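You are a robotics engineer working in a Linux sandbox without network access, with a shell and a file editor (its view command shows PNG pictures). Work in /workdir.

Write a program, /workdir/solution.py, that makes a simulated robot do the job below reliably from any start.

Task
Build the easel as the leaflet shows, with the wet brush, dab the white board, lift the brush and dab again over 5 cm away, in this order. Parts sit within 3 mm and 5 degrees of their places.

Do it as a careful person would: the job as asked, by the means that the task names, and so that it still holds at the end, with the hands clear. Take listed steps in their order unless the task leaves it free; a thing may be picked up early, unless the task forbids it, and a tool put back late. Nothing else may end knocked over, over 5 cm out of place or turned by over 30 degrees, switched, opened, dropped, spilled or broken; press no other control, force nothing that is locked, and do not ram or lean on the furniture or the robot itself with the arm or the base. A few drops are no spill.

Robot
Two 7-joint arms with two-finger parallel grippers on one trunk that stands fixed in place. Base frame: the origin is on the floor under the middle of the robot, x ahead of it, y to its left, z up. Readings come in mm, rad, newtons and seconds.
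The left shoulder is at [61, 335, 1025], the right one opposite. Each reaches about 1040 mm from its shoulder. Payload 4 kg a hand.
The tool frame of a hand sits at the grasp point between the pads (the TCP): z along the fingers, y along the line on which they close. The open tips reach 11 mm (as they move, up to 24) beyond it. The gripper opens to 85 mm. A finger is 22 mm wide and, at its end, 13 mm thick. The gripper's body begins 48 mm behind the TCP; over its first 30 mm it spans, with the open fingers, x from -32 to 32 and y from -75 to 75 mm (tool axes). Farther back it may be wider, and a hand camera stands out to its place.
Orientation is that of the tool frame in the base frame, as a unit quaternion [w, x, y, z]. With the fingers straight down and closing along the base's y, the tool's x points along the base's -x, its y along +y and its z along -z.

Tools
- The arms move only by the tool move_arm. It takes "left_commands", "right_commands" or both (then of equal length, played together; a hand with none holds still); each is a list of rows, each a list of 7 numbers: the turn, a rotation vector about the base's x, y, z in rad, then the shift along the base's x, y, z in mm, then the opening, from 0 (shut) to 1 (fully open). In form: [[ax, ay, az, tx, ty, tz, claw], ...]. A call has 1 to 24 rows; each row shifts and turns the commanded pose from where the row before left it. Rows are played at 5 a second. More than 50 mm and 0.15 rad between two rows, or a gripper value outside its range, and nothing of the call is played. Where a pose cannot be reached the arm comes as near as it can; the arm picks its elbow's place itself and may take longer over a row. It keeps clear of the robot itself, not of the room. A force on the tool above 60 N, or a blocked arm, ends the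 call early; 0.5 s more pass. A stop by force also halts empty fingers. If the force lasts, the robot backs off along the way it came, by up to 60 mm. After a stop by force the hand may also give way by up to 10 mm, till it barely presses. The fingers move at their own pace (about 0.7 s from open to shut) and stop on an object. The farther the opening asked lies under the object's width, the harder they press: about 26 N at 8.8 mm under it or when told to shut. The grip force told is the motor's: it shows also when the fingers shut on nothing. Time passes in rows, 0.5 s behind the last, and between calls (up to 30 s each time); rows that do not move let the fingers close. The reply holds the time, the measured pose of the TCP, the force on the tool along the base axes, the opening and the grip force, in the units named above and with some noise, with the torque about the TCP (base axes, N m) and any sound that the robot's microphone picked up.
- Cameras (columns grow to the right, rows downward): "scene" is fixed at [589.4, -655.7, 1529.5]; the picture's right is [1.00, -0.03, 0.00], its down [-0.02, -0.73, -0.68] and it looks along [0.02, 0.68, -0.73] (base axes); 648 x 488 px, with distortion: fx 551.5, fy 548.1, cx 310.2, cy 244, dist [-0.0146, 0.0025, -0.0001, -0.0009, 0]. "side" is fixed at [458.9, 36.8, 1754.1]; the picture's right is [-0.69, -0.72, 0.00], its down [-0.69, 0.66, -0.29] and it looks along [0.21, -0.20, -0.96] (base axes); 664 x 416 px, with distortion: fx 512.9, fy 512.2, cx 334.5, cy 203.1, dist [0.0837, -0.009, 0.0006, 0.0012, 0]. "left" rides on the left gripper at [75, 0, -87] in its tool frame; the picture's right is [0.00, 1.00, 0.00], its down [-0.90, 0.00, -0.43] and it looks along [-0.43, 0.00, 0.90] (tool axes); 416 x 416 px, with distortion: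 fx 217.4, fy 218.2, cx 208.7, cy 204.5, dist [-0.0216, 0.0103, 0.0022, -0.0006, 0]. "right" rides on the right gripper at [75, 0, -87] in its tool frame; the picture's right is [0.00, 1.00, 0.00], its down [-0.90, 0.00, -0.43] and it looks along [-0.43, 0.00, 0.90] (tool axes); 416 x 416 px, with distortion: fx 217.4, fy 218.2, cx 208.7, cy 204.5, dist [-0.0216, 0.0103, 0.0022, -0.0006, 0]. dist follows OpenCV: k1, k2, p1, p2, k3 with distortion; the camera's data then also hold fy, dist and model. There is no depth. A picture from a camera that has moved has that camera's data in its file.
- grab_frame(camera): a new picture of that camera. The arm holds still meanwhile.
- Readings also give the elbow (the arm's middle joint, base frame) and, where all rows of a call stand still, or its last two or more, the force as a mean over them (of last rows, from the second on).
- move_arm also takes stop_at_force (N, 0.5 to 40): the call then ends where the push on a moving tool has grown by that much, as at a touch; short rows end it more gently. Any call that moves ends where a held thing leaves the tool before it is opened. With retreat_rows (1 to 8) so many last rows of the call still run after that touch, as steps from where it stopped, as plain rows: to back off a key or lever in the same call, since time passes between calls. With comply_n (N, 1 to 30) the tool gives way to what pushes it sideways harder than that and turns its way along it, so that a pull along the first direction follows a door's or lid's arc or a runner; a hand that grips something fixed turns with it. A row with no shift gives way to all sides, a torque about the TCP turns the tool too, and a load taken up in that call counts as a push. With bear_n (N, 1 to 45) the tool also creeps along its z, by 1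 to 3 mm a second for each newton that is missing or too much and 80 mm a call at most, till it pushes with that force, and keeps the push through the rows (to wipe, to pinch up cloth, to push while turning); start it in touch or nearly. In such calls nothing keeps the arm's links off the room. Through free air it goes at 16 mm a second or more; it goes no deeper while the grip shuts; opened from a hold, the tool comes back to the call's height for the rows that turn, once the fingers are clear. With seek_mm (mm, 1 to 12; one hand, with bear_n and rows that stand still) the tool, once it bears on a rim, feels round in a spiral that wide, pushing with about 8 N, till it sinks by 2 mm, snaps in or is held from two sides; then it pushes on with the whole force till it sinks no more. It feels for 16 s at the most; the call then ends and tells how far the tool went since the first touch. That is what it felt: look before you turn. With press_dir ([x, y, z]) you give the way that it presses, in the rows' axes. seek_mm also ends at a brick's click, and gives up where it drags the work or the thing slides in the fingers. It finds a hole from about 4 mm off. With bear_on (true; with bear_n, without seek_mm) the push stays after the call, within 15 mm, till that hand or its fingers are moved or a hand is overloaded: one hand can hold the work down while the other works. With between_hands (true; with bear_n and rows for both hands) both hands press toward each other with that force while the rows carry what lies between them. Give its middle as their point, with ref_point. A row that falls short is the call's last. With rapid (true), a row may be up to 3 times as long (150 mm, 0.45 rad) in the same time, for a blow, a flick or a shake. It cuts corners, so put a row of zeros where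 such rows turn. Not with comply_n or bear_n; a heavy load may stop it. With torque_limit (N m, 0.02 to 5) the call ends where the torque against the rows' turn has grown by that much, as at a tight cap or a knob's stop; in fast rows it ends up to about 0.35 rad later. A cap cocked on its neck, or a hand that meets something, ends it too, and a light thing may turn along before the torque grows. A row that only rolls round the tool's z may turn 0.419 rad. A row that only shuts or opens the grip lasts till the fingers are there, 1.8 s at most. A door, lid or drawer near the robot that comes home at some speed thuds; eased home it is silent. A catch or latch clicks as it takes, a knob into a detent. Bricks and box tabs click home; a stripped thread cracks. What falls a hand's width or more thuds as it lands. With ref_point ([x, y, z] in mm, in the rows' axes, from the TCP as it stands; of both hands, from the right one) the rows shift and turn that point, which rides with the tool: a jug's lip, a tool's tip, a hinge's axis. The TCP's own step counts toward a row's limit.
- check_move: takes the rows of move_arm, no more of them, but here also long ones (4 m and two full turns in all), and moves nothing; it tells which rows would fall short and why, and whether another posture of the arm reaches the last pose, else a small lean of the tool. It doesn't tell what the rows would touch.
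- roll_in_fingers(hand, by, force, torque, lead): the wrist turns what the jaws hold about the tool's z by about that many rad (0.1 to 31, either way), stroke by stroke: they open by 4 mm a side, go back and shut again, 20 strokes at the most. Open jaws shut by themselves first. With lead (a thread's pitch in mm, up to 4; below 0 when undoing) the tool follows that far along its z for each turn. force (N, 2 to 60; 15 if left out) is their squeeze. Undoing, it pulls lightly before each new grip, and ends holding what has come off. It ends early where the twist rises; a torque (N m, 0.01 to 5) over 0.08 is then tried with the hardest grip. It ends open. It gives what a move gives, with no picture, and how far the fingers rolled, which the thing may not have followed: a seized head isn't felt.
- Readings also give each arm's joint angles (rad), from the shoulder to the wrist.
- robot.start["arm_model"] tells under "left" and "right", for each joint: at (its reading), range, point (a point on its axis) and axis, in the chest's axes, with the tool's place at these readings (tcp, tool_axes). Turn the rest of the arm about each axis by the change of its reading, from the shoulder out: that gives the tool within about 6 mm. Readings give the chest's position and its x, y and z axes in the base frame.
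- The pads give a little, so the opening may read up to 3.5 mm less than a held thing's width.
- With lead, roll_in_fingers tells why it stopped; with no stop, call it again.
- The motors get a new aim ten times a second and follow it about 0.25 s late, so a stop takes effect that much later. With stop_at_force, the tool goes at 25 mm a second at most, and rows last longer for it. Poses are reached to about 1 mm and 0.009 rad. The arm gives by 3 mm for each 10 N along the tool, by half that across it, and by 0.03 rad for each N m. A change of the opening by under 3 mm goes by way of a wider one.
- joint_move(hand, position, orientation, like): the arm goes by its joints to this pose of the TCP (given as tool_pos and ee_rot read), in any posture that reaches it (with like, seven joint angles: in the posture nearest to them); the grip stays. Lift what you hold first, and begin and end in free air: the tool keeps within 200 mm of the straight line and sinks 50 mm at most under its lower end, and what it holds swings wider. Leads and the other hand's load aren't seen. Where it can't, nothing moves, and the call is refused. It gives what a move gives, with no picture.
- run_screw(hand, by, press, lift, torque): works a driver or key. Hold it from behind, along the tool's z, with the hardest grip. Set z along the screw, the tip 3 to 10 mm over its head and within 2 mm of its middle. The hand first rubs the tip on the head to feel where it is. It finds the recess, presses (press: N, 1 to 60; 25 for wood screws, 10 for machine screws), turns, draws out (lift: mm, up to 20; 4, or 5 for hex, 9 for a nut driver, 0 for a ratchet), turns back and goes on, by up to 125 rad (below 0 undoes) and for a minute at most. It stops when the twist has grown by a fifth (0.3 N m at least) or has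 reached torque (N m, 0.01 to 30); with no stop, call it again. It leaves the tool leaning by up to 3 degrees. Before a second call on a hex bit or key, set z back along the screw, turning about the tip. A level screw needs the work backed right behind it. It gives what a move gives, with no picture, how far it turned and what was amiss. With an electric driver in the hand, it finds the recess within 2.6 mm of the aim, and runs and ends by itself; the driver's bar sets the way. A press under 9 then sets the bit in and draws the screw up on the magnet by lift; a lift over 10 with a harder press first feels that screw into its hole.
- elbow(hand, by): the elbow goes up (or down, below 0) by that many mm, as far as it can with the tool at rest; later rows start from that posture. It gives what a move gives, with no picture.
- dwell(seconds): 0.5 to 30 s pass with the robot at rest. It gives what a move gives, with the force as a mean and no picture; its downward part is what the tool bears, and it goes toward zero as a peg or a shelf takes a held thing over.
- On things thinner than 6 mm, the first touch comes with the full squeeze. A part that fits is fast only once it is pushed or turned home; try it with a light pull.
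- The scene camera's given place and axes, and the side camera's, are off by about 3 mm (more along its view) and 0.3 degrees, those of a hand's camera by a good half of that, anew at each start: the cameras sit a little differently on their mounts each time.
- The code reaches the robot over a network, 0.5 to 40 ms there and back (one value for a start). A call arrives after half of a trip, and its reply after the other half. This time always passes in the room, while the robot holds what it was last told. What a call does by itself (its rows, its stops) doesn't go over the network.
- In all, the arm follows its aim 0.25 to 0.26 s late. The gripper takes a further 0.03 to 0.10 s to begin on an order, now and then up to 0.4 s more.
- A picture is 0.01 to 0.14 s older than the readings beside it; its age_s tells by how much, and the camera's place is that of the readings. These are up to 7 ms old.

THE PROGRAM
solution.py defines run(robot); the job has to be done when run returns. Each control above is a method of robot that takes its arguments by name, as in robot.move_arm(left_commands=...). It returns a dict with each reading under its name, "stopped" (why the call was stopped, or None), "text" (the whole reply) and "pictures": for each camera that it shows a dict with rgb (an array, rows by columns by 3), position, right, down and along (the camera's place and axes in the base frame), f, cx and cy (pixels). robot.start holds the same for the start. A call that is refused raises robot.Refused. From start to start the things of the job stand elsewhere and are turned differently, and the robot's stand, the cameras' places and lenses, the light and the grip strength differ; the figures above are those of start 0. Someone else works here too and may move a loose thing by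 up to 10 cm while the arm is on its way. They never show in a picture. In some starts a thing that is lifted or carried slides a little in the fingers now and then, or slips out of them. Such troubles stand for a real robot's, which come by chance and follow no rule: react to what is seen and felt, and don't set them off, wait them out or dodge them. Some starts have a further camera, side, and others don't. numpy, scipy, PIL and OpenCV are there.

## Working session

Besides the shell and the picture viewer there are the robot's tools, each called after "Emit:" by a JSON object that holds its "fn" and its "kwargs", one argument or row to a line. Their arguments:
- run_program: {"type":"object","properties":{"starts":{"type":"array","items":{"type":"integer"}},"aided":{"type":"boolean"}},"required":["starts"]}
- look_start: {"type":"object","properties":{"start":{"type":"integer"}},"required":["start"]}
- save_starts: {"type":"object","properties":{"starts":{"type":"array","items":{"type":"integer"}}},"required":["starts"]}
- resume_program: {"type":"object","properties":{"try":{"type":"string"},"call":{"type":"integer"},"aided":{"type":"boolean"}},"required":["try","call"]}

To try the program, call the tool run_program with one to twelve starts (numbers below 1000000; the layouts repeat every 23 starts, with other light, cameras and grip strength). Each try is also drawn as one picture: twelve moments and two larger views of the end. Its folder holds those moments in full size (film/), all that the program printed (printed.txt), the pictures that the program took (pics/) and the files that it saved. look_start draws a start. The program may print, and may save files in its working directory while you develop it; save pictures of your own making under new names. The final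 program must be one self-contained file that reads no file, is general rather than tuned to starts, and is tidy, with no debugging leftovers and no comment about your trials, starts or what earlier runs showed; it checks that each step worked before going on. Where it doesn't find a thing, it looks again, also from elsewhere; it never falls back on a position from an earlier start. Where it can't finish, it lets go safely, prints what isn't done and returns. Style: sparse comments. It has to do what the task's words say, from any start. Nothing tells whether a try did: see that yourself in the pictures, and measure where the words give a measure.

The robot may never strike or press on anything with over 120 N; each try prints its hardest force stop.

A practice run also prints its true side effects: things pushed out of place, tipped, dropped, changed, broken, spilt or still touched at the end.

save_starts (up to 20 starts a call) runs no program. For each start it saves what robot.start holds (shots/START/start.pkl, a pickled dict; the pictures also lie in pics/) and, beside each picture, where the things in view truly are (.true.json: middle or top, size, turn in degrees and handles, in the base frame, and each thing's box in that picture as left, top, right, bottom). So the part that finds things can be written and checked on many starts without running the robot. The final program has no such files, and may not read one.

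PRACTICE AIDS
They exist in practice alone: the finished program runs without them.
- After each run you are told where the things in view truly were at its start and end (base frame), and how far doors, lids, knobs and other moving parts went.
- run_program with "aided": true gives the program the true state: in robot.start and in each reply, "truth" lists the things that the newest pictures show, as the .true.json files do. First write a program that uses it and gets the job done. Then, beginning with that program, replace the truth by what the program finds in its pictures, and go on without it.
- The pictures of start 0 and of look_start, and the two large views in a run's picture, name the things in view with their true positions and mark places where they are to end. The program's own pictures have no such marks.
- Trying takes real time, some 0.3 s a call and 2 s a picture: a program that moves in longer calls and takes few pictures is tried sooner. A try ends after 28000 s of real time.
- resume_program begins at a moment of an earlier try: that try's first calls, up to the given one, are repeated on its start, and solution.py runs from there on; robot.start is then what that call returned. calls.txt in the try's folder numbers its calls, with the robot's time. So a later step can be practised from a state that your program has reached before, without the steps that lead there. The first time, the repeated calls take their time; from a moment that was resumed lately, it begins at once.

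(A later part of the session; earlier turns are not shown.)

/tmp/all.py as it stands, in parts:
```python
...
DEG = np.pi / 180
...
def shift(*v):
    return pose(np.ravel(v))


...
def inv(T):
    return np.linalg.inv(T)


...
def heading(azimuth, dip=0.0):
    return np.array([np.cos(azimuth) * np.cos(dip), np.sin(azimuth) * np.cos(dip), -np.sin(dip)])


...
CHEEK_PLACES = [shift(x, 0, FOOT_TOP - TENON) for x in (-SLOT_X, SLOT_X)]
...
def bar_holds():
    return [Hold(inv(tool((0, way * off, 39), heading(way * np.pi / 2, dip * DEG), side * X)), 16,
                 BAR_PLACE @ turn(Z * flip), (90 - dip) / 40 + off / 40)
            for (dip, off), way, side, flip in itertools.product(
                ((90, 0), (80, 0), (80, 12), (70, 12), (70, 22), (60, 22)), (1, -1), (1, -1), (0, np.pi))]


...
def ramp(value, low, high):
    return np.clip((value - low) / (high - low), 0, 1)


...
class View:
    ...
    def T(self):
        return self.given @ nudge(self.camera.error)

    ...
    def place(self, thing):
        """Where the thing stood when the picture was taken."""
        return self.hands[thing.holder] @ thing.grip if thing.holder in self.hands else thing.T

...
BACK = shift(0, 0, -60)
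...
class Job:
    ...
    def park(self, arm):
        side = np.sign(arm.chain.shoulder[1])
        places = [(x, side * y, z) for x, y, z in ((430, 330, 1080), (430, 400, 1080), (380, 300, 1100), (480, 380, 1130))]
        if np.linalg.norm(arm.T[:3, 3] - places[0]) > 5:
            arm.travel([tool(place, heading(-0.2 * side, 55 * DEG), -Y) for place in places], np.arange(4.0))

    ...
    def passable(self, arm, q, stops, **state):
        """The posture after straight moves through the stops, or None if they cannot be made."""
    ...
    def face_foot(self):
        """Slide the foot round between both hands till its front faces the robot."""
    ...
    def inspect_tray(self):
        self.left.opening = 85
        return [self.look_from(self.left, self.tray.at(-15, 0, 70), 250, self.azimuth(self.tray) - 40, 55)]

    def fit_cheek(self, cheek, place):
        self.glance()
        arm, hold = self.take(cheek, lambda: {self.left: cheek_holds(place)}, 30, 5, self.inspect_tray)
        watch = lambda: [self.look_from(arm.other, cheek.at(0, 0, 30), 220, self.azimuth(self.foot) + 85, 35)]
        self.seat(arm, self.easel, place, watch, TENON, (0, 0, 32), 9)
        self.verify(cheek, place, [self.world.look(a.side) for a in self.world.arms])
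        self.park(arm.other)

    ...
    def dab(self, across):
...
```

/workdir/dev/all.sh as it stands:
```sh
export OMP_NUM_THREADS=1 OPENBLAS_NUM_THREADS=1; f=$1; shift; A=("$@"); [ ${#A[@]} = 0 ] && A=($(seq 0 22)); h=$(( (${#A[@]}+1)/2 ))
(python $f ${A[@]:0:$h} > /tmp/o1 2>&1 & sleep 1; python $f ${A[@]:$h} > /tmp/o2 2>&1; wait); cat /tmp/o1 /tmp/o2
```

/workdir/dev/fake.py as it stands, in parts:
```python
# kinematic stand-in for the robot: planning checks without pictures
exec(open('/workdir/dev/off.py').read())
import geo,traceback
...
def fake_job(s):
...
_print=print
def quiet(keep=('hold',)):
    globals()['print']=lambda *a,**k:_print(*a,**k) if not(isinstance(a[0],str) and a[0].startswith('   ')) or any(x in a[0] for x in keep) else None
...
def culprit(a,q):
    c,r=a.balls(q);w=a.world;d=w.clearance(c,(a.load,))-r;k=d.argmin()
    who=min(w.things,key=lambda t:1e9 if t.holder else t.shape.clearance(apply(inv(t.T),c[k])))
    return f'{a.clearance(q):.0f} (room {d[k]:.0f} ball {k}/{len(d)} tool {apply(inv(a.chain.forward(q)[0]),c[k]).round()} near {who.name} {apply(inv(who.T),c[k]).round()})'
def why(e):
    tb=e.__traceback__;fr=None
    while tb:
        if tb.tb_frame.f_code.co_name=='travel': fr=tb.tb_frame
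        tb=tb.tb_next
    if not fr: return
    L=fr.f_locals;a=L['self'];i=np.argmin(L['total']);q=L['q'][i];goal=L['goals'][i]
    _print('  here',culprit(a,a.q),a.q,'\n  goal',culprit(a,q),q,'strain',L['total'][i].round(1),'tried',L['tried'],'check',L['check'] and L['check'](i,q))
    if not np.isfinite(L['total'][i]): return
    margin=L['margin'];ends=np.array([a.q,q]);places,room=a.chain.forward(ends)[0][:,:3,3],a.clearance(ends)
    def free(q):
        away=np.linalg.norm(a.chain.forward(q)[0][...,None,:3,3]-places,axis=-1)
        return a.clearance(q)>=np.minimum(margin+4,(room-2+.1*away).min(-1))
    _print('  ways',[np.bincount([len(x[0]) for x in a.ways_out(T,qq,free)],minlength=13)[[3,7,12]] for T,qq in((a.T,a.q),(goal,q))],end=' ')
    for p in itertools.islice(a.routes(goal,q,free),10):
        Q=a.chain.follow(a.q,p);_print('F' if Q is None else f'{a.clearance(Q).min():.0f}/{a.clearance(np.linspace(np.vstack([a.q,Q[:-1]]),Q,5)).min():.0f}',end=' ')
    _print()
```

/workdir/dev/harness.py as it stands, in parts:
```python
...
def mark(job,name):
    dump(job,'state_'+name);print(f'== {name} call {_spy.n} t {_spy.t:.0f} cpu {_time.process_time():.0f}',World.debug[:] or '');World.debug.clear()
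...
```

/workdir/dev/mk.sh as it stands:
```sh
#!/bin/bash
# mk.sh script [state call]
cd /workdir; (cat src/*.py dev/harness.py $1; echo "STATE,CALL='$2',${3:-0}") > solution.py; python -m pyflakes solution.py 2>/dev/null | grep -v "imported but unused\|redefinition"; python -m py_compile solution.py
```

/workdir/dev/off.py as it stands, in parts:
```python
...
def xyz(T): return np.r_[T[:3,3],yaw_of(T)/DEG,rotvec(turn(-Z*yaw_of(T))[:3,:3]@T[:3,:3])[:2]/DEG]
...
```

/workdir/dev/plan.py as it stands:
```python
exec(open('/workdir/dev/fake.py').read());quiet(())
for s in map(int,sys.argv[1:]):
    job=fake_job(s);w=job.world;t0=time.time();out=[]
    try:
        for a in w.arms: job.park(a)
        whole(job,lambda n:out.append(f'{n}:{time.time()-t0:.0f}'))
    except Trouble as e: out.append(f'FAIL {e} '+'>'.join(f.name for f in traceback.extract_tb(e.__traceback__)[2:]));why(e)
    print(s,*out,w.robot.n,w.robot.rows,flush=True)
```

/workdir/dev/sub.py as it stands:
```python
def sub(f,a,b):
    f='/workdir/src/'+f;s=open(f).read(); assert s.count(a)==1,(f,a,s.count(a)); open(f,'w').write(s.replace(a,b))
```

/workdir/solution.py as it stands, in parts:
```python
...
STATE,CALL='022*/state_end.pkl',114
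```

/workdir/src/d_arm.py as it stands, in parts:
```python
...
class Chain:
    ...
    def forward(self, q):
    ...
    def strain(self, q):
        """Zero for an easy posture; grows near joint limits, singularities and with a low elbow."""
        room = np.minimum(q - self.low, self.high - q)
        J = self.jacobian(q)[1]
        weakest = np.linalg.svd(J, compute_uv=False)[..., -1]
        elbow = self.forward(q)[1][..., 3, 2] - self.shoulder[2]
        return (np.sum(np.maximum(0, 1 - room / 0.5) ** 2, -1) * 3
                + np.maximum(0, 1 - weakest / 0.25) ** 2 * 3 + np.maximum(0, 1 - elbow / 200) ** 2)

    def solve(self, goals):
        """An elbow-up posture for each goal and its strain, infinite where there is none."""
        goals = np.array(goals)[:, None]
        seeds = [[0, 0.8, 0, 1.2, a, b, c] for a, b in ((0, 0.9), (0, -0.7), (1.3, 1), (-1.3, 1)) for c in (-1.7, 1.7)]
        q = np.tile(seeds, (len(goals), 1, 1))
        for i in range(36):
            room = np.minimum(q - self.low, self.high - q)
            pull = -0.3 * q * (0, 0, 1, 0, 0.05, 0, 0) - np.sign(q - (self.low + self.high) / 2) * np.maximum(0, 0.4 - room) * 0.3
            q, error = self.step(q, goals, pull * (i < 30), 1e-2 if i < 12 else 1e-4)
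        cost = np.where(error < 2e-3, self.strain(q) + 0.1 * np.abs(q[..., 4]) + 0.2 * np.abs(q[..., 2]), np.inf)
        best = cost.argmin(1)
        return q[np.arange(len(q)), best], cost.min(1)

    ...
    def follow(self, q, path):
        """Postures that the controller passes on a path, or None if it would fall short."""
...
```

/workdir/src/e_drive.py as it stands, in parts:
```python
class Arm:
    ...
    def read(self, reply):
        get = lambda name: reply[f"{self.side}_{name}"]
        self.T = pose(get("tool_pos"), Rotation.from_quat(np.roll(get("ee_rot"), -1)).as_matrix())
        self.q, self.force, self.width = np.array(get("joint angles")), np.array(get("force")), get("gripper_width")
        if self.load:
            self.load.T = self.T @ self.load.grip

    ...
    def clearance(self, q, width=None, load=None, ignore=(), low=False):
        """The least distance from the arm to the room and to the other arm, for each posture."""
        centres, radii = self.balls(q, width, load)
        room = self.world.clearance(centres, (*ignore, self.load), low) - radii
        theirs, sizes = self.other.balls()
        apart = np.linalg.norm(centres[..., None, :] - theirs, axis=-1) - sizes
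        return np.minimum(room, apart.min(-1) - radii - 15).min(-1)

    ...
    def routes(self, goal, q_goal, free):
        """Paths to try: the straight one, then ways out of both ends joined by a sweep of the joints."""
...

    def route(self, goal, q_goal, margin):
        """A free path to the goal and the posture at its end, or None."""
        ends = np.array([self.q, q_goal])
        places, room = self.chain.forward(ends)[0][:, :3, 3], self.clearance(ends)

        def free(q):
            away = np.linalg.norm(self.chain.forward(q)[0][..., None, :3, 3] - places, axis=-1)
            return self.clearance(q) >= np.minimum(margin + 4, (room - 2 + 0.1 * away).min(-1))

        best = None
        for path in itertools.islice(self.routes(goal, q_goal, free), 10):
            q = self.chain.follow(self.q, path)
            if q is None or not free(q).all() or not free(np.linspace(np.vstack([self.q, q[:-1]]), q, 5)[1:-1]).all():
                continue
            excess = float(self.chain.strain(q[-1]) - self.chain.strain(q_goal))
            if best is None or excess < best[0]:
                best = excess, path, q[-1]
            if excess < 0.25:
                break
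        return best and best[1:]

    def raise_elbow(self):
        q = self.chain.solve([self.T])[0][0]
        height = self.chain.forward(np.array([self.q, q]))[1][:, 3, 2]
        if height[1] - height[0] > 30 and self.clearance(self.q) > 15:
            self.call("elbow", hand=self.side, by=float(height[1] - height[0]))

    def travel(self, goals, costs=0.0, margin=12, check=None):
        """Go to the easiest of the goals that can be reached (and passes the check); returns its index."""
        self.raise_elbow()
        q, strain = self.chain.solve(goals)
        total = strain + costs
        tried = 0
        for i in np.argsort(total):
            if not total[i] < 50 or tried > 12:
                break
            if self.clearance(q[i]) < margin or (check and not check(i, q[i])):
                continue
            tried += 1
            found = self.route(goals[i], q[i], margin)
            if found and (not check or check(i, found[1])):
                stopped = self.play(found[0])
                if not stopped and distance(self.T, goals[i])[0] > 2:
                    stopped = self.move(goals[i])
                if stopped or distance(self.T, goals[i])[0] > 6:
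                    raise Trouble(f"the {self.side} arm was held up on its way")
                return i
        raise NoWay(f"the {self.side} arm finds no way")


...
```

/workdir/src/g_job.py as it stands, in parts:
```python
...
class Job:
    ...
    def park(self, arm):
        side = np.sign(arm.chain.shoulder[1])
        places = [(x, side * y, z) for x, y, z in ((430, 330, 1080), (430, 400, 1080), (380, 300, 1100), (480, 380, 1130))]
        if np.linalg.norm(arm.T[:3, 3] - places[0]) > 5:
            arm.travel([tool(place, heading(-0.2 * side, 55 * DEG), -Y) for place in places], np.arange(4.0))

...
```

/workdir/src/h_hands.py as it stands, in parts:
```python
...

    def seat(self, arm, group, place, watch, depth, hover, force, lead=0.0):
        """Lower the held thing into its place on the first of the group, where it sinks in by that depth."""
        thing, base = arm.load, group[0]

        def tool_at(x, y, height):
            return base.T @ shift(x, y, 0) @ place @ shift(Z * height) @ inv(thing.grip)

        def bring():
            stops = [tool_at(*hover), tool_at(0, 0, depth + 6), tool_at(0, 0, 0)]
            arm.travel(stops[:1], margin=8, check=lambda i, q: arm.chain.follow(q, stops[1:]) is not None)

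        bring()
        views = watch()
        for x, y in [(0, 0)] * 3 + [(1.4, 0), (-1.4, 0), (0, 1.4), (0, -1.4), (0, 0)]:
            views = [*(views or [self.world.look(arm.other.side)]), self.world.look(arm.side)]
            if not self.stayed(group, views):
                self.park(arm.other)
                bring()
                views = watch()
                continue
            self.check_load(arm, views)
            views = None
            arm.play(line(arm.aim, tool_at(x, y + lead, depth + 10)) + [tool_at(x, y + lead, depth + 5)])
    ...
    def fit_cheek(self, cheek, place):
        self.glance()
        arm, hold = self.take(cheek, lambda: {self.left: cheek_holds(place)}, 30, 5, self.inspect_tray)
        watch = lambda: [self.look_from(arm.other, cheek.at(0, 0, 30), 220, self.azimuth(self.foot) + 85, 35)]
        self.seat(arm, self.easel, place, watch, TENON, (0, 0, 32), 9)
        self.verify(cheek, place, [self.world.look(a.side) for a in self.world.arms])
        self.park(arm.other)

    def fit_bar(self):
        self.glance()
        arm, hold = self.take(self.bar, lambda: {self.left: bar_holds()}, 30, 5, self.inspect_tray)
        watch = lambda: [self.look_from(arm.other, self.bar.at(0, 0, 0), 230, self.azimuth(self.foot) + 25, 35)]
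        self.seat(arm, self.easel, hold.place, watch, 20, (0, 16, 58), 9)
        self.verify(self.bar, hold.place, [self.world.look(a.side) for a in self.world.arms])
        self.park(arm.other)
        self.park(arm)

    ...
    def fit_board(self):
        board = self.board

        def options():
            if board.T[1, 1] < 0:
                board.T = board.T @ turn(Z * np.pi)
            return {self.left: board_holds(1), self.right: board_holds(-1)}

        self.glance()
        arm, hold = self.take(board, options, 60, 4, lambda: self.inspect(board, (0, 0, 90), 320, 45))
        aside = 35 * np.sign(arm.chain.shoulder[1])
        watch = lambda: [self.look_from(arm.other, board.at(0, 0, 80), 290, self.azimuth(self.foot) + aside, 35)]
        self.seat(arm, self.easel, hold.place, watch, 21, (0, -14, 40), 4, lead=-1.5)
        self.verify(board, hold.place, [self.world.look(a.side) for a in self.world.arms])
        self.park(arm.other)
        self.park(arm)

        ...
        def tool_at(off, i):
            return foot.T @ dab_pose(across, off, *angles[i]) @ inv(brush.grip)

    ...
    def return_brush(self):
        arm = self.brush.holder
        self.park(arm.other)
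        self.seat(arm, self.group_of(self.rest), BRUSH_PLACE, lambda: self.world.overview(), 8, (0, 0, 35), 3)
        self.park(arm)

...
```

```bash
cd /workdir && cat > /tmp/e.py <<'EOF'
import sys;sys.path.insert(0,'/workdir/dev')
from sub import sub
sub('d_arm.py','''    def solve(self, goals):
        """An elbow-up posture for each goal and its strain, infinite where there is none."""
        goals = np.array(goals)[:, None]
        seeds = [[0, 0.8, 0, 1.2, a, b, c] for a, b in ((0, 0.9), (0, -0.7), (1.3, 1), (-1.3, 1)) for c in (-1.7, 1.7)]
        q = np.tile(seeds, (len(goals), 1, 1))
''','''    def solve(self, goals, near=None):
        """An elbow-up posture for each goal and its strain, infinite where there is none."""
        goals = np.array(goals)[:, None]
        seeds = [[0, 0.8, 0, 1.2, a, b, c] for a, b in ((0, 0.9), (0, -0.7), (1.3, 1), (-1.3, 1)) for c in (-1.7, 1.7)]
        q = np.tile(seeds if near is None else seeds + [near], (len(goals), 1, 1))
''')
sub('d_arm.py','''        best = cost.argmin(1)
''','''        if near is not None:
            cost += 0.05 * np.sum((q - near)[..., [0, 2, 4]] ** 2, -1)
        best = cost.argmin(1)
''')
sub('d_arm.py','''                + np.maximum(0, 1 - weakest / 0.25) ** 2 * 3 + np.maximum(0, 1 - elbow / 200) ** 2)''',
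'''                + np.maximum(0, 1 - weakest / 0.25) ** 2 * 3 + np.maximum(0, 1 - elbow / 200) ** 2
                + 1.5 * ramp(q[..., 1], 0.2, -0.1))''')
sub('e_drive.py','''    def route(self, goal, q_goal, margin):
        """A free path to the goal and the posture at its end, or None."""
        ends = np.array([self.q, q_goal])
        places, room = self.chain.forward(ends)[0][:, :3, 3], self.clearance(ends)

        def free(q):
            away = np.linalg.norm(self.chain.forward(q)[0][..., None, :3, 3] - places, axis=-1)
            return self.clearance(q) >= np.minimum(margin + 4, (room - 2 + 0.1 * away).min(-1))

        best = None
        for path in itertools.islice(self.routes(goal, q_goal, free), 10):
            q = self.chain.follow(self.q, path)
            if q is None or not free(q).all() or not free(np.linspace(np.vstack([self.q, q[:-1]]), q, 5)[1:-1]).all():
                continue
''','''    def free_test(self, q_goal, margin):
        """A test for postures on the way; near the two ends it asks for little more room than there is."""
        ends = np.array([self.q, q_goal])
        places, room = self.chain.forward(ends)[0][:, :3, 3], self.clearance(ends)
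        room = np.minimum(0.7 * room, room) - 0.5

        def free(q, slack=0.0):
            away = np.linalg.norm(self.chain.forward(q)[0][..., None, :3, 3] - places, axis=-1)
            need = np.minimum(max(margin, 16), (room + 0.07 * away).min(-1))
            return self.clearance(q) >= need - slack * np.abs(need)

        return free

    def route(self, goal, q_goal, margin):
        """A free path to the goal and the posture at its end, or None."""
        free, best = self.free_test(q_goal, margin), None
        for path in itertools.islice(self.routes(goal, q_goal, free), 10):
            q = self.chain.follow(self.q, path)
            if q is None or not free(q, 0.25).all() or not free(np.linspace(np.vstack([self.q, q[:-1]]), q, 5)[1:-1], 0.25).all():
                continue
''')
sub('e_drive.py','''        q = self.chain.solve([self.T])[0][0]
''','''        q = self.chain.solve([self.T], self.q)[0][0]
''')
sub('e_drive.py','''        q, strain = self.chain.solve(goals)
''','''        q, strain = self.chain.solve(goals, self.q)
''')
sub('g_job.py','''((430, 330, 1080), (430, 400, 1080), (380, 300, 1100), (480, 380, 1130))]''','''((450, 500, 1060), (470, 440, 1080), (400, 560, 1080), (500, 500, 1130))]''')
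sub('g_job.py','''heading(-0.2 * side, 55 * DEG), -Y)''','''-Z, -Y)''')
sub('h_hands.py','''            stops = [tool_at(*hover), tool_at(0, 0, depth + 6), tool_at(0, 0, 0)]
            arm.travel(stops[:1], margin=8, check=lambda i, q: arm.chain.follow(q, stops[1:]) is not None)
''','''            stops = [tool_at(0, 0, depth + 6), tool_at(0, 0, 0)]
            return hovers[arm.travel([tool_at(*hover) for hover in hovers], np.arange(len(hovers)), margin=3,
                                     check=lambda i, q: arm.chain.follow(q, stops) is not None)]
''')
sub('h_hands.py','''        bring()
        views = watch()
        for x''','''        hover = bring()
        views = watch()
        for x''')
sub('h_hands.py','''                bring()
                views = watch()
                continue''','''                hover = bring()
                views = watch()
                continue''')
sub('h_hands.py','watch, depth, hover, force','watch, depth, hovers, force')
sub('h_hands.py','TENON, (0, 0, 32), 9','TENON, [(0, 0, 32), (0, 0, 24)], 9')
sub('h_hands.py','20, (0, 16, 58), 9','20, [(0, 16, 58), (0, 6, 44), (0, 2, 32)], 9')
sub('h_hands.py','21, (0, -14, 40), 4','21, [(0, -14, 40), (0, -8, 34)], 4')
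sub('h_hands.py','8, (0, 0, 35), 3','8, [(0, 0, 35), (0, 0, 22)], 3')
s=open('/workdir/dev/fake.py').read()
a=s.index("    margin=L['margin'];ends");b=s.index("    _print('  ways'")
s=s[:a]+"    free=a.free_test(q,L['margin'])\n"+s[b:]
open('/workdir/dev/fake.py','w').write(s)
EOF
python /tmp/e.py && time bash dev/all.sh dev/plan.py
```

```text
0 foot:6 c0:12 c1:17 bar:34 board:42 brush:43 d0:47 d1:47 back:49 110 1062
1 foot:6 c0:16 c1:21 bar:29 board:36 brush:37 d0:40 d1:41 back:43 111 1059
2 foot:6 c0:12 c1:17 bar:28 board:33 brush:34 d0:38 d1:39 back:40 120 1145
3 foot:7 c0:13 c1:19 bar:25 board:32 brush:34 d0:35 d1:36 back:38 107 967
  here 45 (room 69 ball 0/59 tool [-5. 49.  5.] near cheek [ 29. -86. 139.]) [ 1.14  0.75  0.    2.1  -1.28 -1.    0.31] 
  goal 256 (room 256 ball 44/59 tool [  82.    0. -101.] near board [-259. -394.  415.]) [-0.41  0.28  0.    1.48 -0.    1.38  0.41] strain 0.2 tried 4 check None
  ways [array([20, 15,  7]), array([28, 27, 13])] F 
4 foot:8 c0:17 c1:22 FAIL the right arm finds no way fit_bar>park>travel 68 618
5 foot:7 c0:18 c1:22 bar:28 board:34 brush:36 d0:37 d1:38 back:39 113 1037
6 foot:5 c0:12 c1:18 bar:26 board:33 brush:34 d0:35 d1:36 back:38 110 1009
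7 foot:6 c0:9 c1:13 bar:30 board:36 brush:38 d0:41 d1:42 back:44 110 1045
8 foot:5 c0:14 c1:19 bar:33 board:39 brush:40 d0:42 d1:42 back:44 110 1091
9 foot:12 c0:17 c1:22 FAIL the cross bar is out of reach fit_bar>take2>take>reach_for 66 749
10 foot:10 c0:21 c1:28 FAIL the cross bar is out of reach fit_bar>take2>take>reach_for 75 792
11 foot:6 c0:15 c1:21 bar:28 board:33 brush:34 d0:35 d1:36 back:37 109 991
12 foot:11 c0:17 c1:26 bar:31 board:38 brush:39 d0:41 d1:43 back:44 125 1252
13 foot:8 c0:18 c1:26 bar:34 board:43 brush:44 d0:45 d1:46 back:47 113 1104
14 foot:10 c0:19 c1:27 bar:31 board:38 brush:40 d0:43 d1:46 back:49 135 1401
15 foot:18 c0:22 c1:26 bar:35 board:42 brush:44 d0:49 d1:51 back:53 154 1518
16 foot:4 c0:10 c1:14 bar:19 board:25 brush:26 d0:28 d1:28 back:31 115 1038
17 foot:6 c0:15 c1:23 bar:32 board:38 brush:40 d0:43 d1:44 back:45 118 1110
18 foot:6 c0:15 c1:20 bar:25 board:30 brush:31 d0:32 d1:33 back:34 121 1172
19 foot:7 c0:15 c1:22 bar:27 board:34 brush:35 d0:39 d1:41 back:42 114 1149
20 foot:13 c0:23 c1:27 FAIL the cross bar is out of reach fit_bar>take2>take>reach_for 70 784
21 foot:7 c0:16 c1:25 bar:42 board:52 brush:53 d0:54 d1:55 back:57 124 1216
22 foot:5 c0:13 c1:19 bar:24 board:30 brush:31 d0:33 d1:34 back:35 116 1075
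real	8m11.231s
user	15m7.011s
sys	0m49.422s
```

```bash
cd /workdir && cat > /tmp/full.py <<'EOF'
def go(job):
    steps=[('survey',job.survey),('foot',job.face_foot),('c0',lambda:job.fit_cheek(job.cheeks[0],CHEEK_PLACES[0])),('c1',lambda:job.fit_cheek(job.cheeks[1],CHEEK_PLACES[1])),('bar',job.fit_bar),('board',job.fit_board),('brush',job.take_brush),('d0',lambda:job.dab(-35)),('d1',lambda:job.dab(35)),('back',job.return_brush)]
    names=[n for n,f in steps];first=names.index(STATE.split('state_')[1][:-4])+1 if STATE else 0
    for n,f in steps[first:]:
        f();mark(job,n)
EOF
cp /tmp/full.py dev/full.py; dev/mk.sh dev/full.py; cat > /tmp/t.py <<'EOF'
exec(open('/workdir/dev/fake.py').read());quiet(())
for s in map(int,sys.argv[1:]):
    job=fake_job(s);w=job.world
    for a in w.arms: job.park(a)
    job.face_foot()
    for c,p in zip(job.cheeks,CHEEK_PLACES): job.fit_cheek(c,p)
    job.inspect_tray()
    print(s,'foot',xyz(job.foot.T)[:4],'bar',xyz(job.bar.T)[:4])
    a=job.left;H=bar_holds()
    picks=np.array([job.bar.T@inv(h.grip) for h in H]);puts=np.array([job.foot.T@h.place@inv(h.grip) for h in H])
    qa,sa=a.chain.solve(picks);qb,sb=a.chain.solve(puts);qc,sc=a.chain.solve(picks@BACK);c=sa+sb+[h.cost for h in H]
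    for i in np.argsort(c)[:7]: print('  ',i,sa[i].round(1),sb[i].round(1),sc[i].round(1),H[i].cost,'back',culprit(a,qc[i]),qb[i],job.passable(a,qb[i],[puts[i],puts[i]@BACK],width=16) is not None,job.passable(a,qb[i],[puts[i],shift(Z*40)@puts[i]],width=5) is not None,job.passable(a,qc[i],[picks[i]@BACK,picks[i]],width=16) is not None)
EOF
bash dev/all.sh /tmp/t.py 9 10 20
```

```text
9 foot [619.   7. 740. -95.] bar [663.89 130.43 749.   -97.  ]
   1 0.0 0.0 0.0 0.0 back 0 (room 0 ball 28/59 tool [  0.  67. -64.] near cheek [-15.  32. 166.]) [ 0.5   1.06  0.    0.75 -0.    1.33  1.16] True True False
   5 0.0 0.0 0.0 0.0 back 0 (room 0 ball 28/59 tool [ -0.  67. -64.] near cheek [-15.  32. 166.]) [ 0.5   1.06  0.    0.75 -0.    1.33  1.16] True True False
   4 0.0 0.0 0.0 0.0 back 0 (room 0 ball 28/59 tool [ -0.  67. -64.] near cheek [-15.  32. 166.]) [ 0.5   1.06 -0.    0.75  0.    1.33 -1.99] True True False
   0 0.0 0.0 0.0 0.0 back 0 (room 0 ball 28/59 tool [  0.  67. -64.] near cheek [-15.  32. 166.]) [ 0.5   1.06 -0.    0.75  0.    1.33 -1.99] True True False
   9 0.0 0.0 0.0 0.25 back -1 (room -1 ball 26/59 tool [  0.  69. -44.] near cheek [-14.  14. 144.]) [ 0.43  1.   -0.    0.89 -0.18  1.2   1.29] True True False
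   12 0.1 0.0 0.4 0.25 back 18 (room 18 ball 18/59 tool [ -7.  52. -35.] near cheek [-30.  42. 137.]) [ 0.43  1.   -0.    0.89 -0.17  1.2  -1.85] True True False
   8 0.0 0.3 0.0 0.25 back -1 (room -1 ball 26/59 tool [  0.  69. -44.] near cheek [-14.  14. 144.]) [ 0.57  1.16  0.    0.55  0.15  1.52 -2.07] True True False
10 foot [ 607.33   58.    740.   -100.  ] bar [ 670.46  167.9   749.   -106.  ]
   1 0.0 0.0 0.0 0.0 back 3 (room 3 ball 28/59 tool [  0.  67. -64.] near cheek [ -8.  36. 166.]) [ 0.45  0.96  0.    0.96 -0.    1.22  1.3 ] True True False
   5 0.0 0.0 0.0 0.0 back 3 (room 3 ball 28/59 tool [  0.  67. -64.] near cheek [ -8.  36. 166.]) [ 0.45  0.96  0.    0.96 -0.    1.22  1.3 ] True True False
   0 0.0 0.0 0.0 0.0 back 3 (room 3 ball 28/59 tool [  0.  67. -64.] near cheek [ -8.  36. 166.]) [ 0.45  0.96 -0.    0.96  0.    1.22 -1.84] True True False
   4 0.0 0.0 0.0 0.0 back 3 (room 3 ball 28/59 tool [  0.  67. -64.] near cheek [ -8.  36. 166.]) [ 0.45  0.96 -0.    0.96  0.    1.22 -1.84] True True False
   8 0.0 0.0 0.0 0.25 back -7 (room -7 ball 26/59 tool [  0.  69. -44.] near cheek [ -7.  18. 144.]) [ 0.53  1.01  0.    0.87  0.17  1.33 -1.97] True True False
   9 0.0 0.0 0.0 0.25 back -7 (room -7 ball 26/59 tool [  0.  69. -44.] near cheek [ -7.  18. 144.]) [ 0.36  0.93 -0.    1.04 -0.19  1.14  1.46] True True False
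   13 0.1 0.0 0.3 0.25 back 14 (room 14 ball 2/59 tool [ 5. 50.  4.] near cheek [-23.  52.  96.]) [0.53 1.01 0.   0.87 0.17 1.33 1.18] True True False
20 foot [ 606.   40.  740. -102.] bar [615.73 162.99 749.   -89.  ]
   5 0.0 0.0 0.0 0.0 back -4 (room -4 ball 26/59 tool [  0.  69. -44.] near cheek [-10.  -1. 146.]) [ 0.47  0.98  0.    0.92 -0.    1.24  1.31] True True False
   1 0.0 0.0 0.0 0.0 back -4 (room -4 ball 26/59 tool [  0.  69. -44.] near cheek [-10.  -1. 146.]) [ 0.47  0.98  0.    0.92 -0.    1.24  1.31] True True False
   0 0.0 0.0 0.0 0.0 back -4 (room -4 ball 26/59 tool [  0.  69. -44.] near cheek [-10.  -1. 146.]) [ 0.47  0.98 -0.    0.92  0.    1.24 -1.83] True True False
   4 0.0 0.0 0.0 0.0 back -4 (room -4 ball 26/59 tool [  0.  69. -44.] near cheek [-10.  -1. 146.]) [ 0.47  0.98 -0.    0.92  0.    1.24 -1.83] True True False
   13 0.0 0.0 0.0 0.25 back -0 (room -0 ball 26/59 tool [ -0.  69. -44.] near cheek [-14.  17. 144.]) [0.55 1.03 0.   0.82 0.16 1.35 1.19] True True False
   12 0.0 0.0 0.0 0.25 back -0 (room -0 ball 26/59 tool [ -0.  69. -44.] near cheek [-14.  17. 144.]) [ 0.39  0.95 -0.    1.   -0.18  1.17 -1.68] True True False
   8 0.0 0.0 0.0 0.25 back 4 (room 4 ball 14/59 tool [  4.  66. -38.] near cheek [-11. -14. 139.]) [ 0.55  1.03  0.    0.82  0.16  1.35 -1.95] True True False
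```

Emit:
{"fn": "run_program", "kwargs": {
  "starts": [16],
  "aided": true
}}

```text
start 16: the program ran to its end; ended at 816 s after 433 calls; force stops 0; side effects: none; picture: runs/024_start16/film.png
truly, at the start (base frame, mm): easel foot middle [641.0, 61.0, 752.0], turned -105.0 degrees; easel cheek middle [655.0, 303.0, 827.0], turned -87.0 degrees; easel cheek middle [657.0, 261.0, 827.0], turned -87.0 degrees; cross bar middle [658.0, 219.0, 764.0], turned 3.0 degrees; white board middle [831.0, -15.0, 848.0], turned -56.0 degrees; wet brush middle [604.0, -136.0, 768.0], turned -100.0 degrees; brush rest middle [604.0, -136.0, 755.0], turned -100.0 degrees; easel parts holder middle [656.0, 261.0, 749.0], turned -87.0 degrees; grey joint bracket middle [625.0, -350.0, 756.0], turned -90.0 degrees; mini canvas middle [650.0, 485.0, 748.0], turned -85.0 degrees; mixing slab middle [745.0, -145.0, 746.0], turned -90.0 degrees
truly, at the end (base frame, mm): easel foot middle [619.0, 85.0, 752.0], turned -86.0 degrees; easel cheek middle [617.0, 131.0, 828.0], turned -87.0 degrees; easel cheek middle [623.0, 41.0, 828.0], turned -87.0 degrees; cross bar middle [651.0, 88.0, 831.0], turned 94.0 degrees; white board middle [618.0, 86.0, 888.0], turned -87.0 degrees; wet brush middle [603.0, -135.0, 768.0], turned -100.0 degrees; grey joint bracket middle [625.0, -435.0, 756.0], turned -90.0 degrees; arm turntable middle [640.0, -545.0, 753.0], turned -90.0 degrees; mini canvas middle [650.0, 485.0, 748.0], turned -85.0 degrees; grey joint bracket middle [625.0, -350.0, 756.0], turned -90.0 degrees; blue servo middle [735.0, -455.0, 760.0], turned -90.0 degrees; blue servo middle [755.0, -545.0, 760.0], turned -90.0 degrees; blue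 servo middle [735.0, -365.0, 760.0], turned -90.0 degrees; paint set middle [760.0, 475.0, 749.0], turned -94.0 degrees; easel parts holder middle [656.0, 264.0, 749.0], turned -88.0 degrees
64(0.66), np.float64(0.93), np.float64(0.91), (0.59, 0.5), (0.45, 0.21), (0.44, 0.26), (0.52, 0.61)]
   slot board 0.65 [ 0.46 -0.17 -0.04  0.03 -0.06 -0.12]
   stayed board holder 0.66 [ 62.  90. 127. 194.] [-1.81  0.28 -0.   -0.2 ]
   hold board left 29 0.3 0.0 [-0.25  1.01 -0.64  1.36 -0.49  0.38  1.41]
   slot board 0.83 [ 0.1  -0.12  0.   -0.02  0.06 -0.05]
   stayed board holder 0.83 [107. 132. 116. 139.] [ 1.14 -1.04 -0.    0.1 ]
   approach None [ 0.05 -0.78 -0.47  0.39  0.21  0.11] [-0.2  0.4  2. ]
   width 3.8 [-0.1 -0.7 -0.3]
   lifted None 3.8 [ 0.   0.2 -0.5]
   stayed foot 0.47 [160. 215.  22.  36.  72. 139.   8. 167.] [-0.08 -0.42 -0.    0.14]
   load board 0.58 [-0.03 -1.06  0.57  0.12 -0.23 -0.01] [ 41. 153.   2.  86.]
   above [-1.75  0.21 25.52  0.36 -0.07 -0.04]
   down True [-0.98  0.6   0.51 -0.02 -0.46 -0.09] [-0.3  0.8  0.3]
   stayed foot 0.52 [201. 257.  39.  64.  40. 125.  12. 164. 148. 229.] [-0.76  0.25  0.   -0.28]
   verify board 0.77 [-1.42 -0.06  0.27  0.34 -0.27  0.7 ]
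== board call 389 t 746 cpu 110 [np.float64(0.6), np.float64(0.67), np.float64(0.91), np.float64(0.9), (0.4, 0.49), (0.34, 0.29), (0.34, 0.13), (0.4, 0.5), (0.34, 0.16), (0.34, 0.16)]
   stayed brush rest 0.69 [ 61.  98.  94. 132.] [ 0.85  0.24 -0.    0.21]
   hold brush right 3 0.5 0.0 [ 0.46  0.83  0.19  1.29 -0.16  1.03  1.17]
   stayed brush rest 0.73 [ 60. 104. 109. 140.] [-0.76 -0.61  0.   -0.04]
   approach None [ 0.2  -0.19 -0.29 -0.03  0.06 -0.09] [ 0.   0.2 -0.3]
   width 10.9 [-0.3  0.9 -0.3]
   lifted None 10.9 [-0.6 -0.6  0.4]
== brush call 402 t 766 cpu 112 [np.float64(0.84), np.float64(0.66), np.float64(0.84), np.float64(0.9)]
   stayed foot 0.64 [103. 133.  15.  26.  13.  17.   3.  30. 121. 193.] [-0.6  -0.46  0.    0.56]
   load brush 0.85 [-0.65  0.62  1.83 -0.08 -0.83  0.  ] [104. 118.  49.  63.]
   dab None [  1.56 -35.4   98.54] [0.1 0.5 0.4]
== d0 call 411 t 782 cpu 114 
   stayed foot 0.7 [138. 163.  25.  46.  16.  29.  10.  37. 143. 202.] [ 0.69  0.61  0.   -0.1 ]
   load brush 0.73 [ 0.11 -0.79  0.24  0.26  0.27 -0.  ] [58. 88. 55. 68.]
   dab None [ 1.31 34.68 99.4 ] [-1.1  0.5 -0.1]
== d1 call 422 t 794 cpu 116 
   stayed brush rest 0.72 [106. 146.] [ 0.27 -0.65 -0.   -0.3 ]
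   load brush 0.88 [ 0.18 -0.43 -0.36  0.14 -1.5  -0.  ] [65. 69. 44. 46. 54. 71.]
   above [-0.25 -0.79 13.31  0.33 -0.11 -0.  ]
   down True [-0.27 -0.3  -0.7  -0.24 -0.2   0.08] [-0.4  0.5 -0.6]
== back call 433 t 816 cpu 117 
== end call 433 t 816 cpu 117
```

View /workdir/runs/024_start16/film.png

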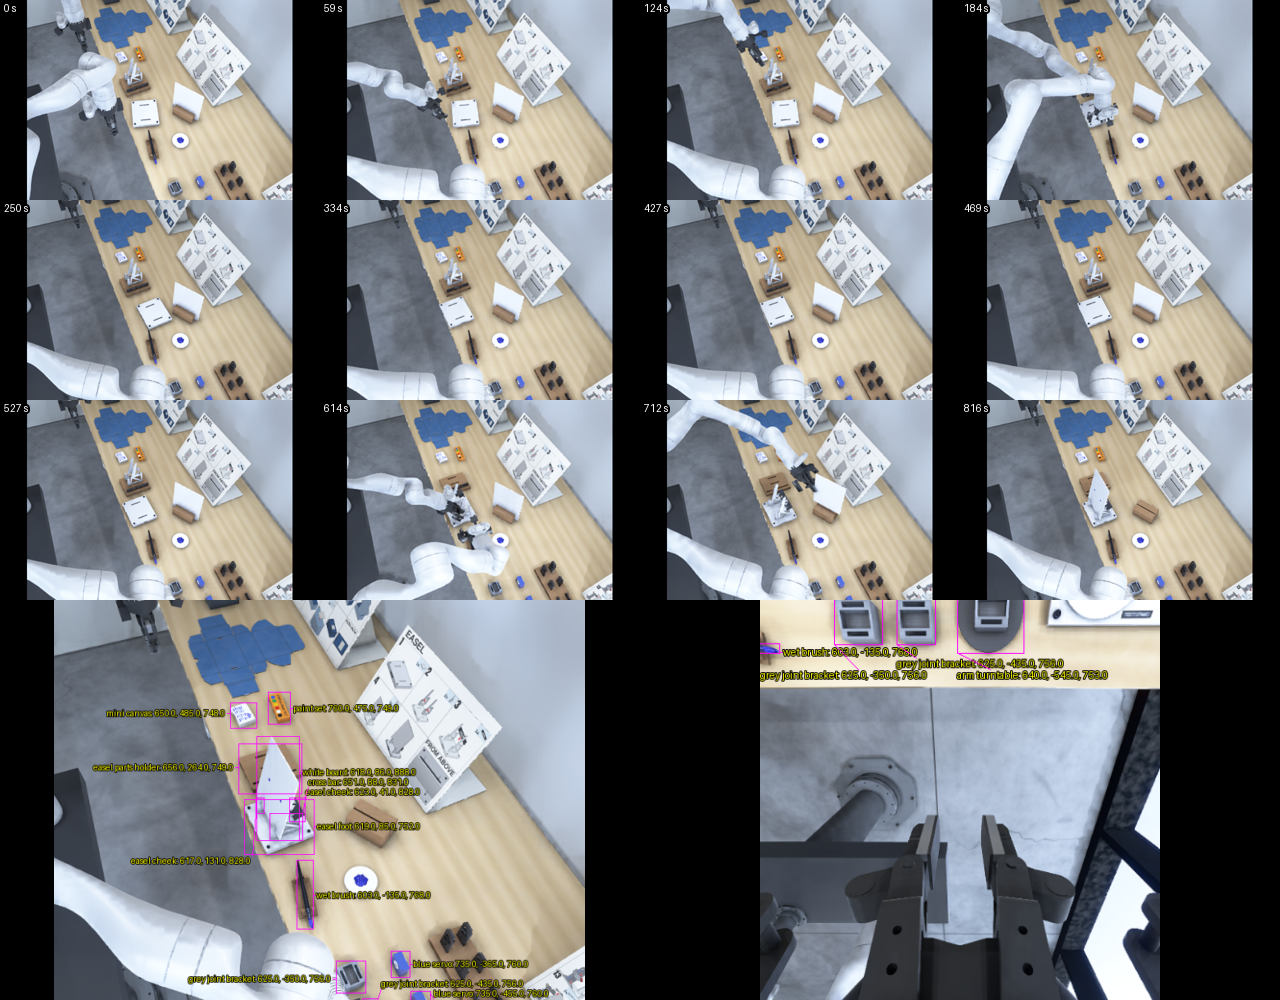

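```bash
cd /workdir && sed -e 's/np.float64//g' runs/024_start16/printed.txt | cut -c1-220 | head -80; ls runs/024_start16/pics | tail -30 | tr '\n' ' '
```

```text
== survey call 48 t 128 cpu 28 [(0.62, 0.74), (0.72, 0.82), (0.76, 0.86), (0.78, 0.85), [(0.96), (0.76), (0.85), (0.86)], (1, 0.66, 4.2), (1, 0.7, 5.7), (1, 0.63, 10.8), (-1.6010242981474496)]
   stayed foot 0.84 [174. 207.] [ 0.31  0.21  0.   -0.22]
   squeeze None [ 3.  13.4  0.1] [-10.5 -19.3   6.2]
   squeeze None [ 4.4 15.3 -1.5] [ -0.3 -18.9   1.9]
   stayed foot 0.49 [378. 774.] [-13.09 -12.18  -0.     7.31]
   foot 2 2 [602.93  84.86 740.57 -88.12   0.     0.  ] [-11.37 -18.8   -0.     6.96   0.     0.  ]
   stayed foot 0.84 [172. 206.] [ 0.05  0.05  0.   -0.14]
   squeeze None [-3.1 16.6  3.8] [ -3.1 -18.1   4.4]
   squeeze None [ 1.2 17.8 -0.5] [ -4.4 -16.2   1.4]
   stayed foot 0.5 [386. 774.] [-11.83  -9.72  -0.    11.05]
   foot 2 2 [600.06  89.83 740.57 -87.25   0.     0.  ] [-11.59 -24.75  -0.    10.88   0.     0.  ]
   stayed foot 0.0 [  0. 209.] [-0. -0. -0.  0.]
   search foot
   stayed foot 0.97 [748. 774.] [-0.07 -0.38  0.    0.23]
   foot 2 2 [683.3   45.83 740.57 -85.26   0.     0.  ] [15.83 65.75  0.   11.99  0.    0.  ]
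   stayed foot 0.89 [215. 242.] [ 0.11 -0.32  0.   -0.11]
   squeeze None [-4.1 15.4  3.6] [ -1.6 -16.9   2.2]
   squeeze None [ 5.3 17.6  0.2] [  1.8 -18.    1.7]
   stayed foot 0.51 [392. 774.] [-11.15  -8.75  -0.     2.95]
   foot 7 7 [594.57  78.84 740.57 -92.7    0.     0.  ] [-11.23 -19.84  -0.     2.57   0.     0.  ]
   stayed foot 0.83 [172. 208.] [ 0.41 -0.03  0.   -0.11]
   squeeze None [-1.3 15.8  4.1] [ -4.2 -16.1   6.3]
   squeeze None [-2.5 17.9  0.5] [ -4.6 -17.    2.2]
   stayed foot 0.97 [752. 774.] [ -6.8  -12.31  -0.     6.96]
   foot 2 2 [602.32  85.2  740.57 -85.84   0.     0.  ] [ -5.78 -12.54  -0.     6.86   0.     0.  ]
   stayed foot 0.84 [173. 207.] [-0.16  0.19  0.   -0.15]
   squeeze None [-4.  15.3  5.2] [ -2.9 -17.4   4.9]
   squeeze None [-0.7 19.9 -0.3] [ -1.4 -18.    3.5]
   stayed foot 0.5 [384. 774.] [-10.06 -11.35  -0.    10.93]
   foot 1 1 [589.88  88.1  740.57 -84.84   0.     0.  ] [-10.55 -23.63  -0.    11.     0.     0.  ]
   stayed foot 0.83 [172. 207.] [ 0.03  0.19  0.   -0.07]
   squeeze None [-2.1 13.7  4.1] [ -2.4 -18.4   5.9]
   squeeze None [-0.6 16.8 -1.1] [ -4.4 -17.3   0.7]
   stayed foot 0.97 [753. 774.] [ -7.18 -11.18  -0.     6.76]
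   foot 3 3 [605.96  88.63 740.57 -87.87   0.     0.  ] [ -9.32 -14.76  -0.     6.97   0.     0.  ]
   stayed foot 0.83 [172. 208.] [ 0.42 -0.14  0.   -0.05]
   squeeze None [-3.4 13.9  5.1] [ -2.8 -18.5   4.5]
   squeeze None [ 0.4 19.5  0. ] [ -0.9 -16.    4. ]
   stayed foot 0.5 [387. 774.] [-12.14 -10.91  -0.    10.64]
   foot 1 1 [593.86  94.21 740.57 -87.13   0.     0.  ] [-12.4  -24.02  -0.    10.74   0.     0.  ]
   stayed foot 0.97 [365. 375.] [0.25 0.72 0.   0.2 ]
   squeeze None [17.6 -2.1  0. ] [-16.4  -5.9   5.5]
   squeeze None [17.5 -0.8 -5.1] [-21.2   2.6   3. ]
   stayed foot 0.95 [732. 774.] [-4.25  7.05 -0.    9.84]
   foot 2 2 [618.25  85.93 740.57 -86.42   0.     0.  ] [-12.18   2.9   -0.    10.71   0.     0.  ]
== foot call 274 t 527 cpu 73 [(0.98), (0.9), (0.93), (0.9), (0.72, 0.98), (0.96), (0.89), (0.92), (0.9), (0.72, 0.97), (0.96), (0.89), (0.92), (0.9), (0.66, 0.93), (0.98), (0.9), (0.94), (0.91), (0.71, 0.98), (0.98), (0
   slot cheek 0.77 [-0.08  0.24 -0.03 -0.01  0.23  0.08]
   slot cheek 0.81 [-0.15  0.43 -0.04  0.29  0.34  0.1 ]
   slot cross bar 0.97 [-0.1   0.57 -0.02 -0.18 -0.05  0.11]
   stayed parts tray 0.83 [136. 149. 135. 176. 162. 200.  72.  74.] [ 0.12  0.51 -0.   -0.06]
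   hold cheek left 4 0.4 0.0 [ 0.01  0.52 -0.12  2.11 -0.84 -0.18  0.74]
   slot cheek 1.0 [-0.1   0.32 -0.02  0.05  0.08  0.06]
   slot cheek 0.84 [-0.1   0.15  0.03  0.08  0.1   0.07]
   slot cross bar 0.8 [-0.92 -0.07  0.01  0.28 -0.12  1.32]
   stayed parts tray 0.87 [ 72. 102. 134. 134. 117. 139.  53.  66.] [ 0.89  0.26 -0.   -0.23]
   approach None [ 0.87  0.51 -0.26 -0.13 -0.11 -0.3 ] [-0.6 -0.1  0.1]
   width 4.5 [0.  0.  0.9]
   lifted None 4.5 [ 0.9  0.3 -0.9]
   stayed foot 0.86 [302. 352.] [0.56 0.35 0.   0.11]
   load cheek 0.81 [ 0.09 -0.52  1.97 -0.06  0.63  0.2 ] [114. 142.  12.  13.]
   above [-0.21 -0.34 15.91  0.06  0.02  0.03]
   down True [-1.52  1.34 13.21  0.2   0.02  0.11] [0.4 0.1 1.4]
   stayed foot 0.86 [304. 354.] [-0.2  -0.04  0.   -0.  ]
   load cheek 0.81 [-0.06  0.03 -0.12 -0.02 -0.06 -0.03] [109. 136.  12.  13.]
   above [-0.63 -0.13 17.47 -0.1  -0.18 -0.07]
   down False [-0.01  0.38  1.14 -0.17  0.28 -0.3 ] [-2.2 -1.5  5.9]
   home True [ 0.2   0.42  1.23 -0.24  0.17 -0.52] [-1.5 -2.1  1.5]
   stayed foot 0.81 [317. 367. 153. 216.] [ 0.05 -0.02  0.    0.04]
   verify cheek 0.81 [-0.44  0.56  0.79 -0.16  0.36  0.32]
== c0 call 305 t 581 cpu 83 [(0.97), (0.89), (0.92), (0.9)]
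   slot cheek 0.81 [-1.19  0.9   0.04  0.61  0.06  4.56]
   slot cross bar 0.83 [-0.11  0.39 -0.02 -0.01 -0.16 -0.42]
   stayed parts tray 0.82 [130. 158. 172. 213.  63.  72.] [-0.31 -0.25 -0.   -0.19]
   hold cheek left 4 0.5 0.0 [ 0.67  0.58  0.52  2.06 -0.37 -0.04  0.03]
   slot cheek 1.0 [-0.31 -0.1   0.01 -0.15 -0.09  0.21]
   slot cross bar 0.61 [-0.51 -0.82 -0.02  0.5  -0.07  0.44]
   stayed parts tray 0.77 [ 62. 125. 134. 134.  59.  95.] [ 0.85  0.   -0.   -0.05]
   approach None [-0.36  0.12  0.85  0.21 -0.49 -0.09] [-0.2 -0.4 -0.1]
   width 5.2 [ 0.5 -0.6  0.4]
   lifted None 4.8 [ 0.1  0.9 -0.1]
429_scene.json 429_scene.png 430_side.json 430_side.png 433_right.json 433_right.png 437_right.json 437_right.png 444_left.json 444_left.png 445_right.json 445_right.png 449_left.json 449_left.png 450_right.json 450_right.png 456_left.json 456_left.png 457_right.json 457_right.png 461_left.json 461_left.png 462_right.json 462_right.png 466_scene.json 466_scene.png 467_side.json 467_side.png 468_right.json 468_right.png 
```

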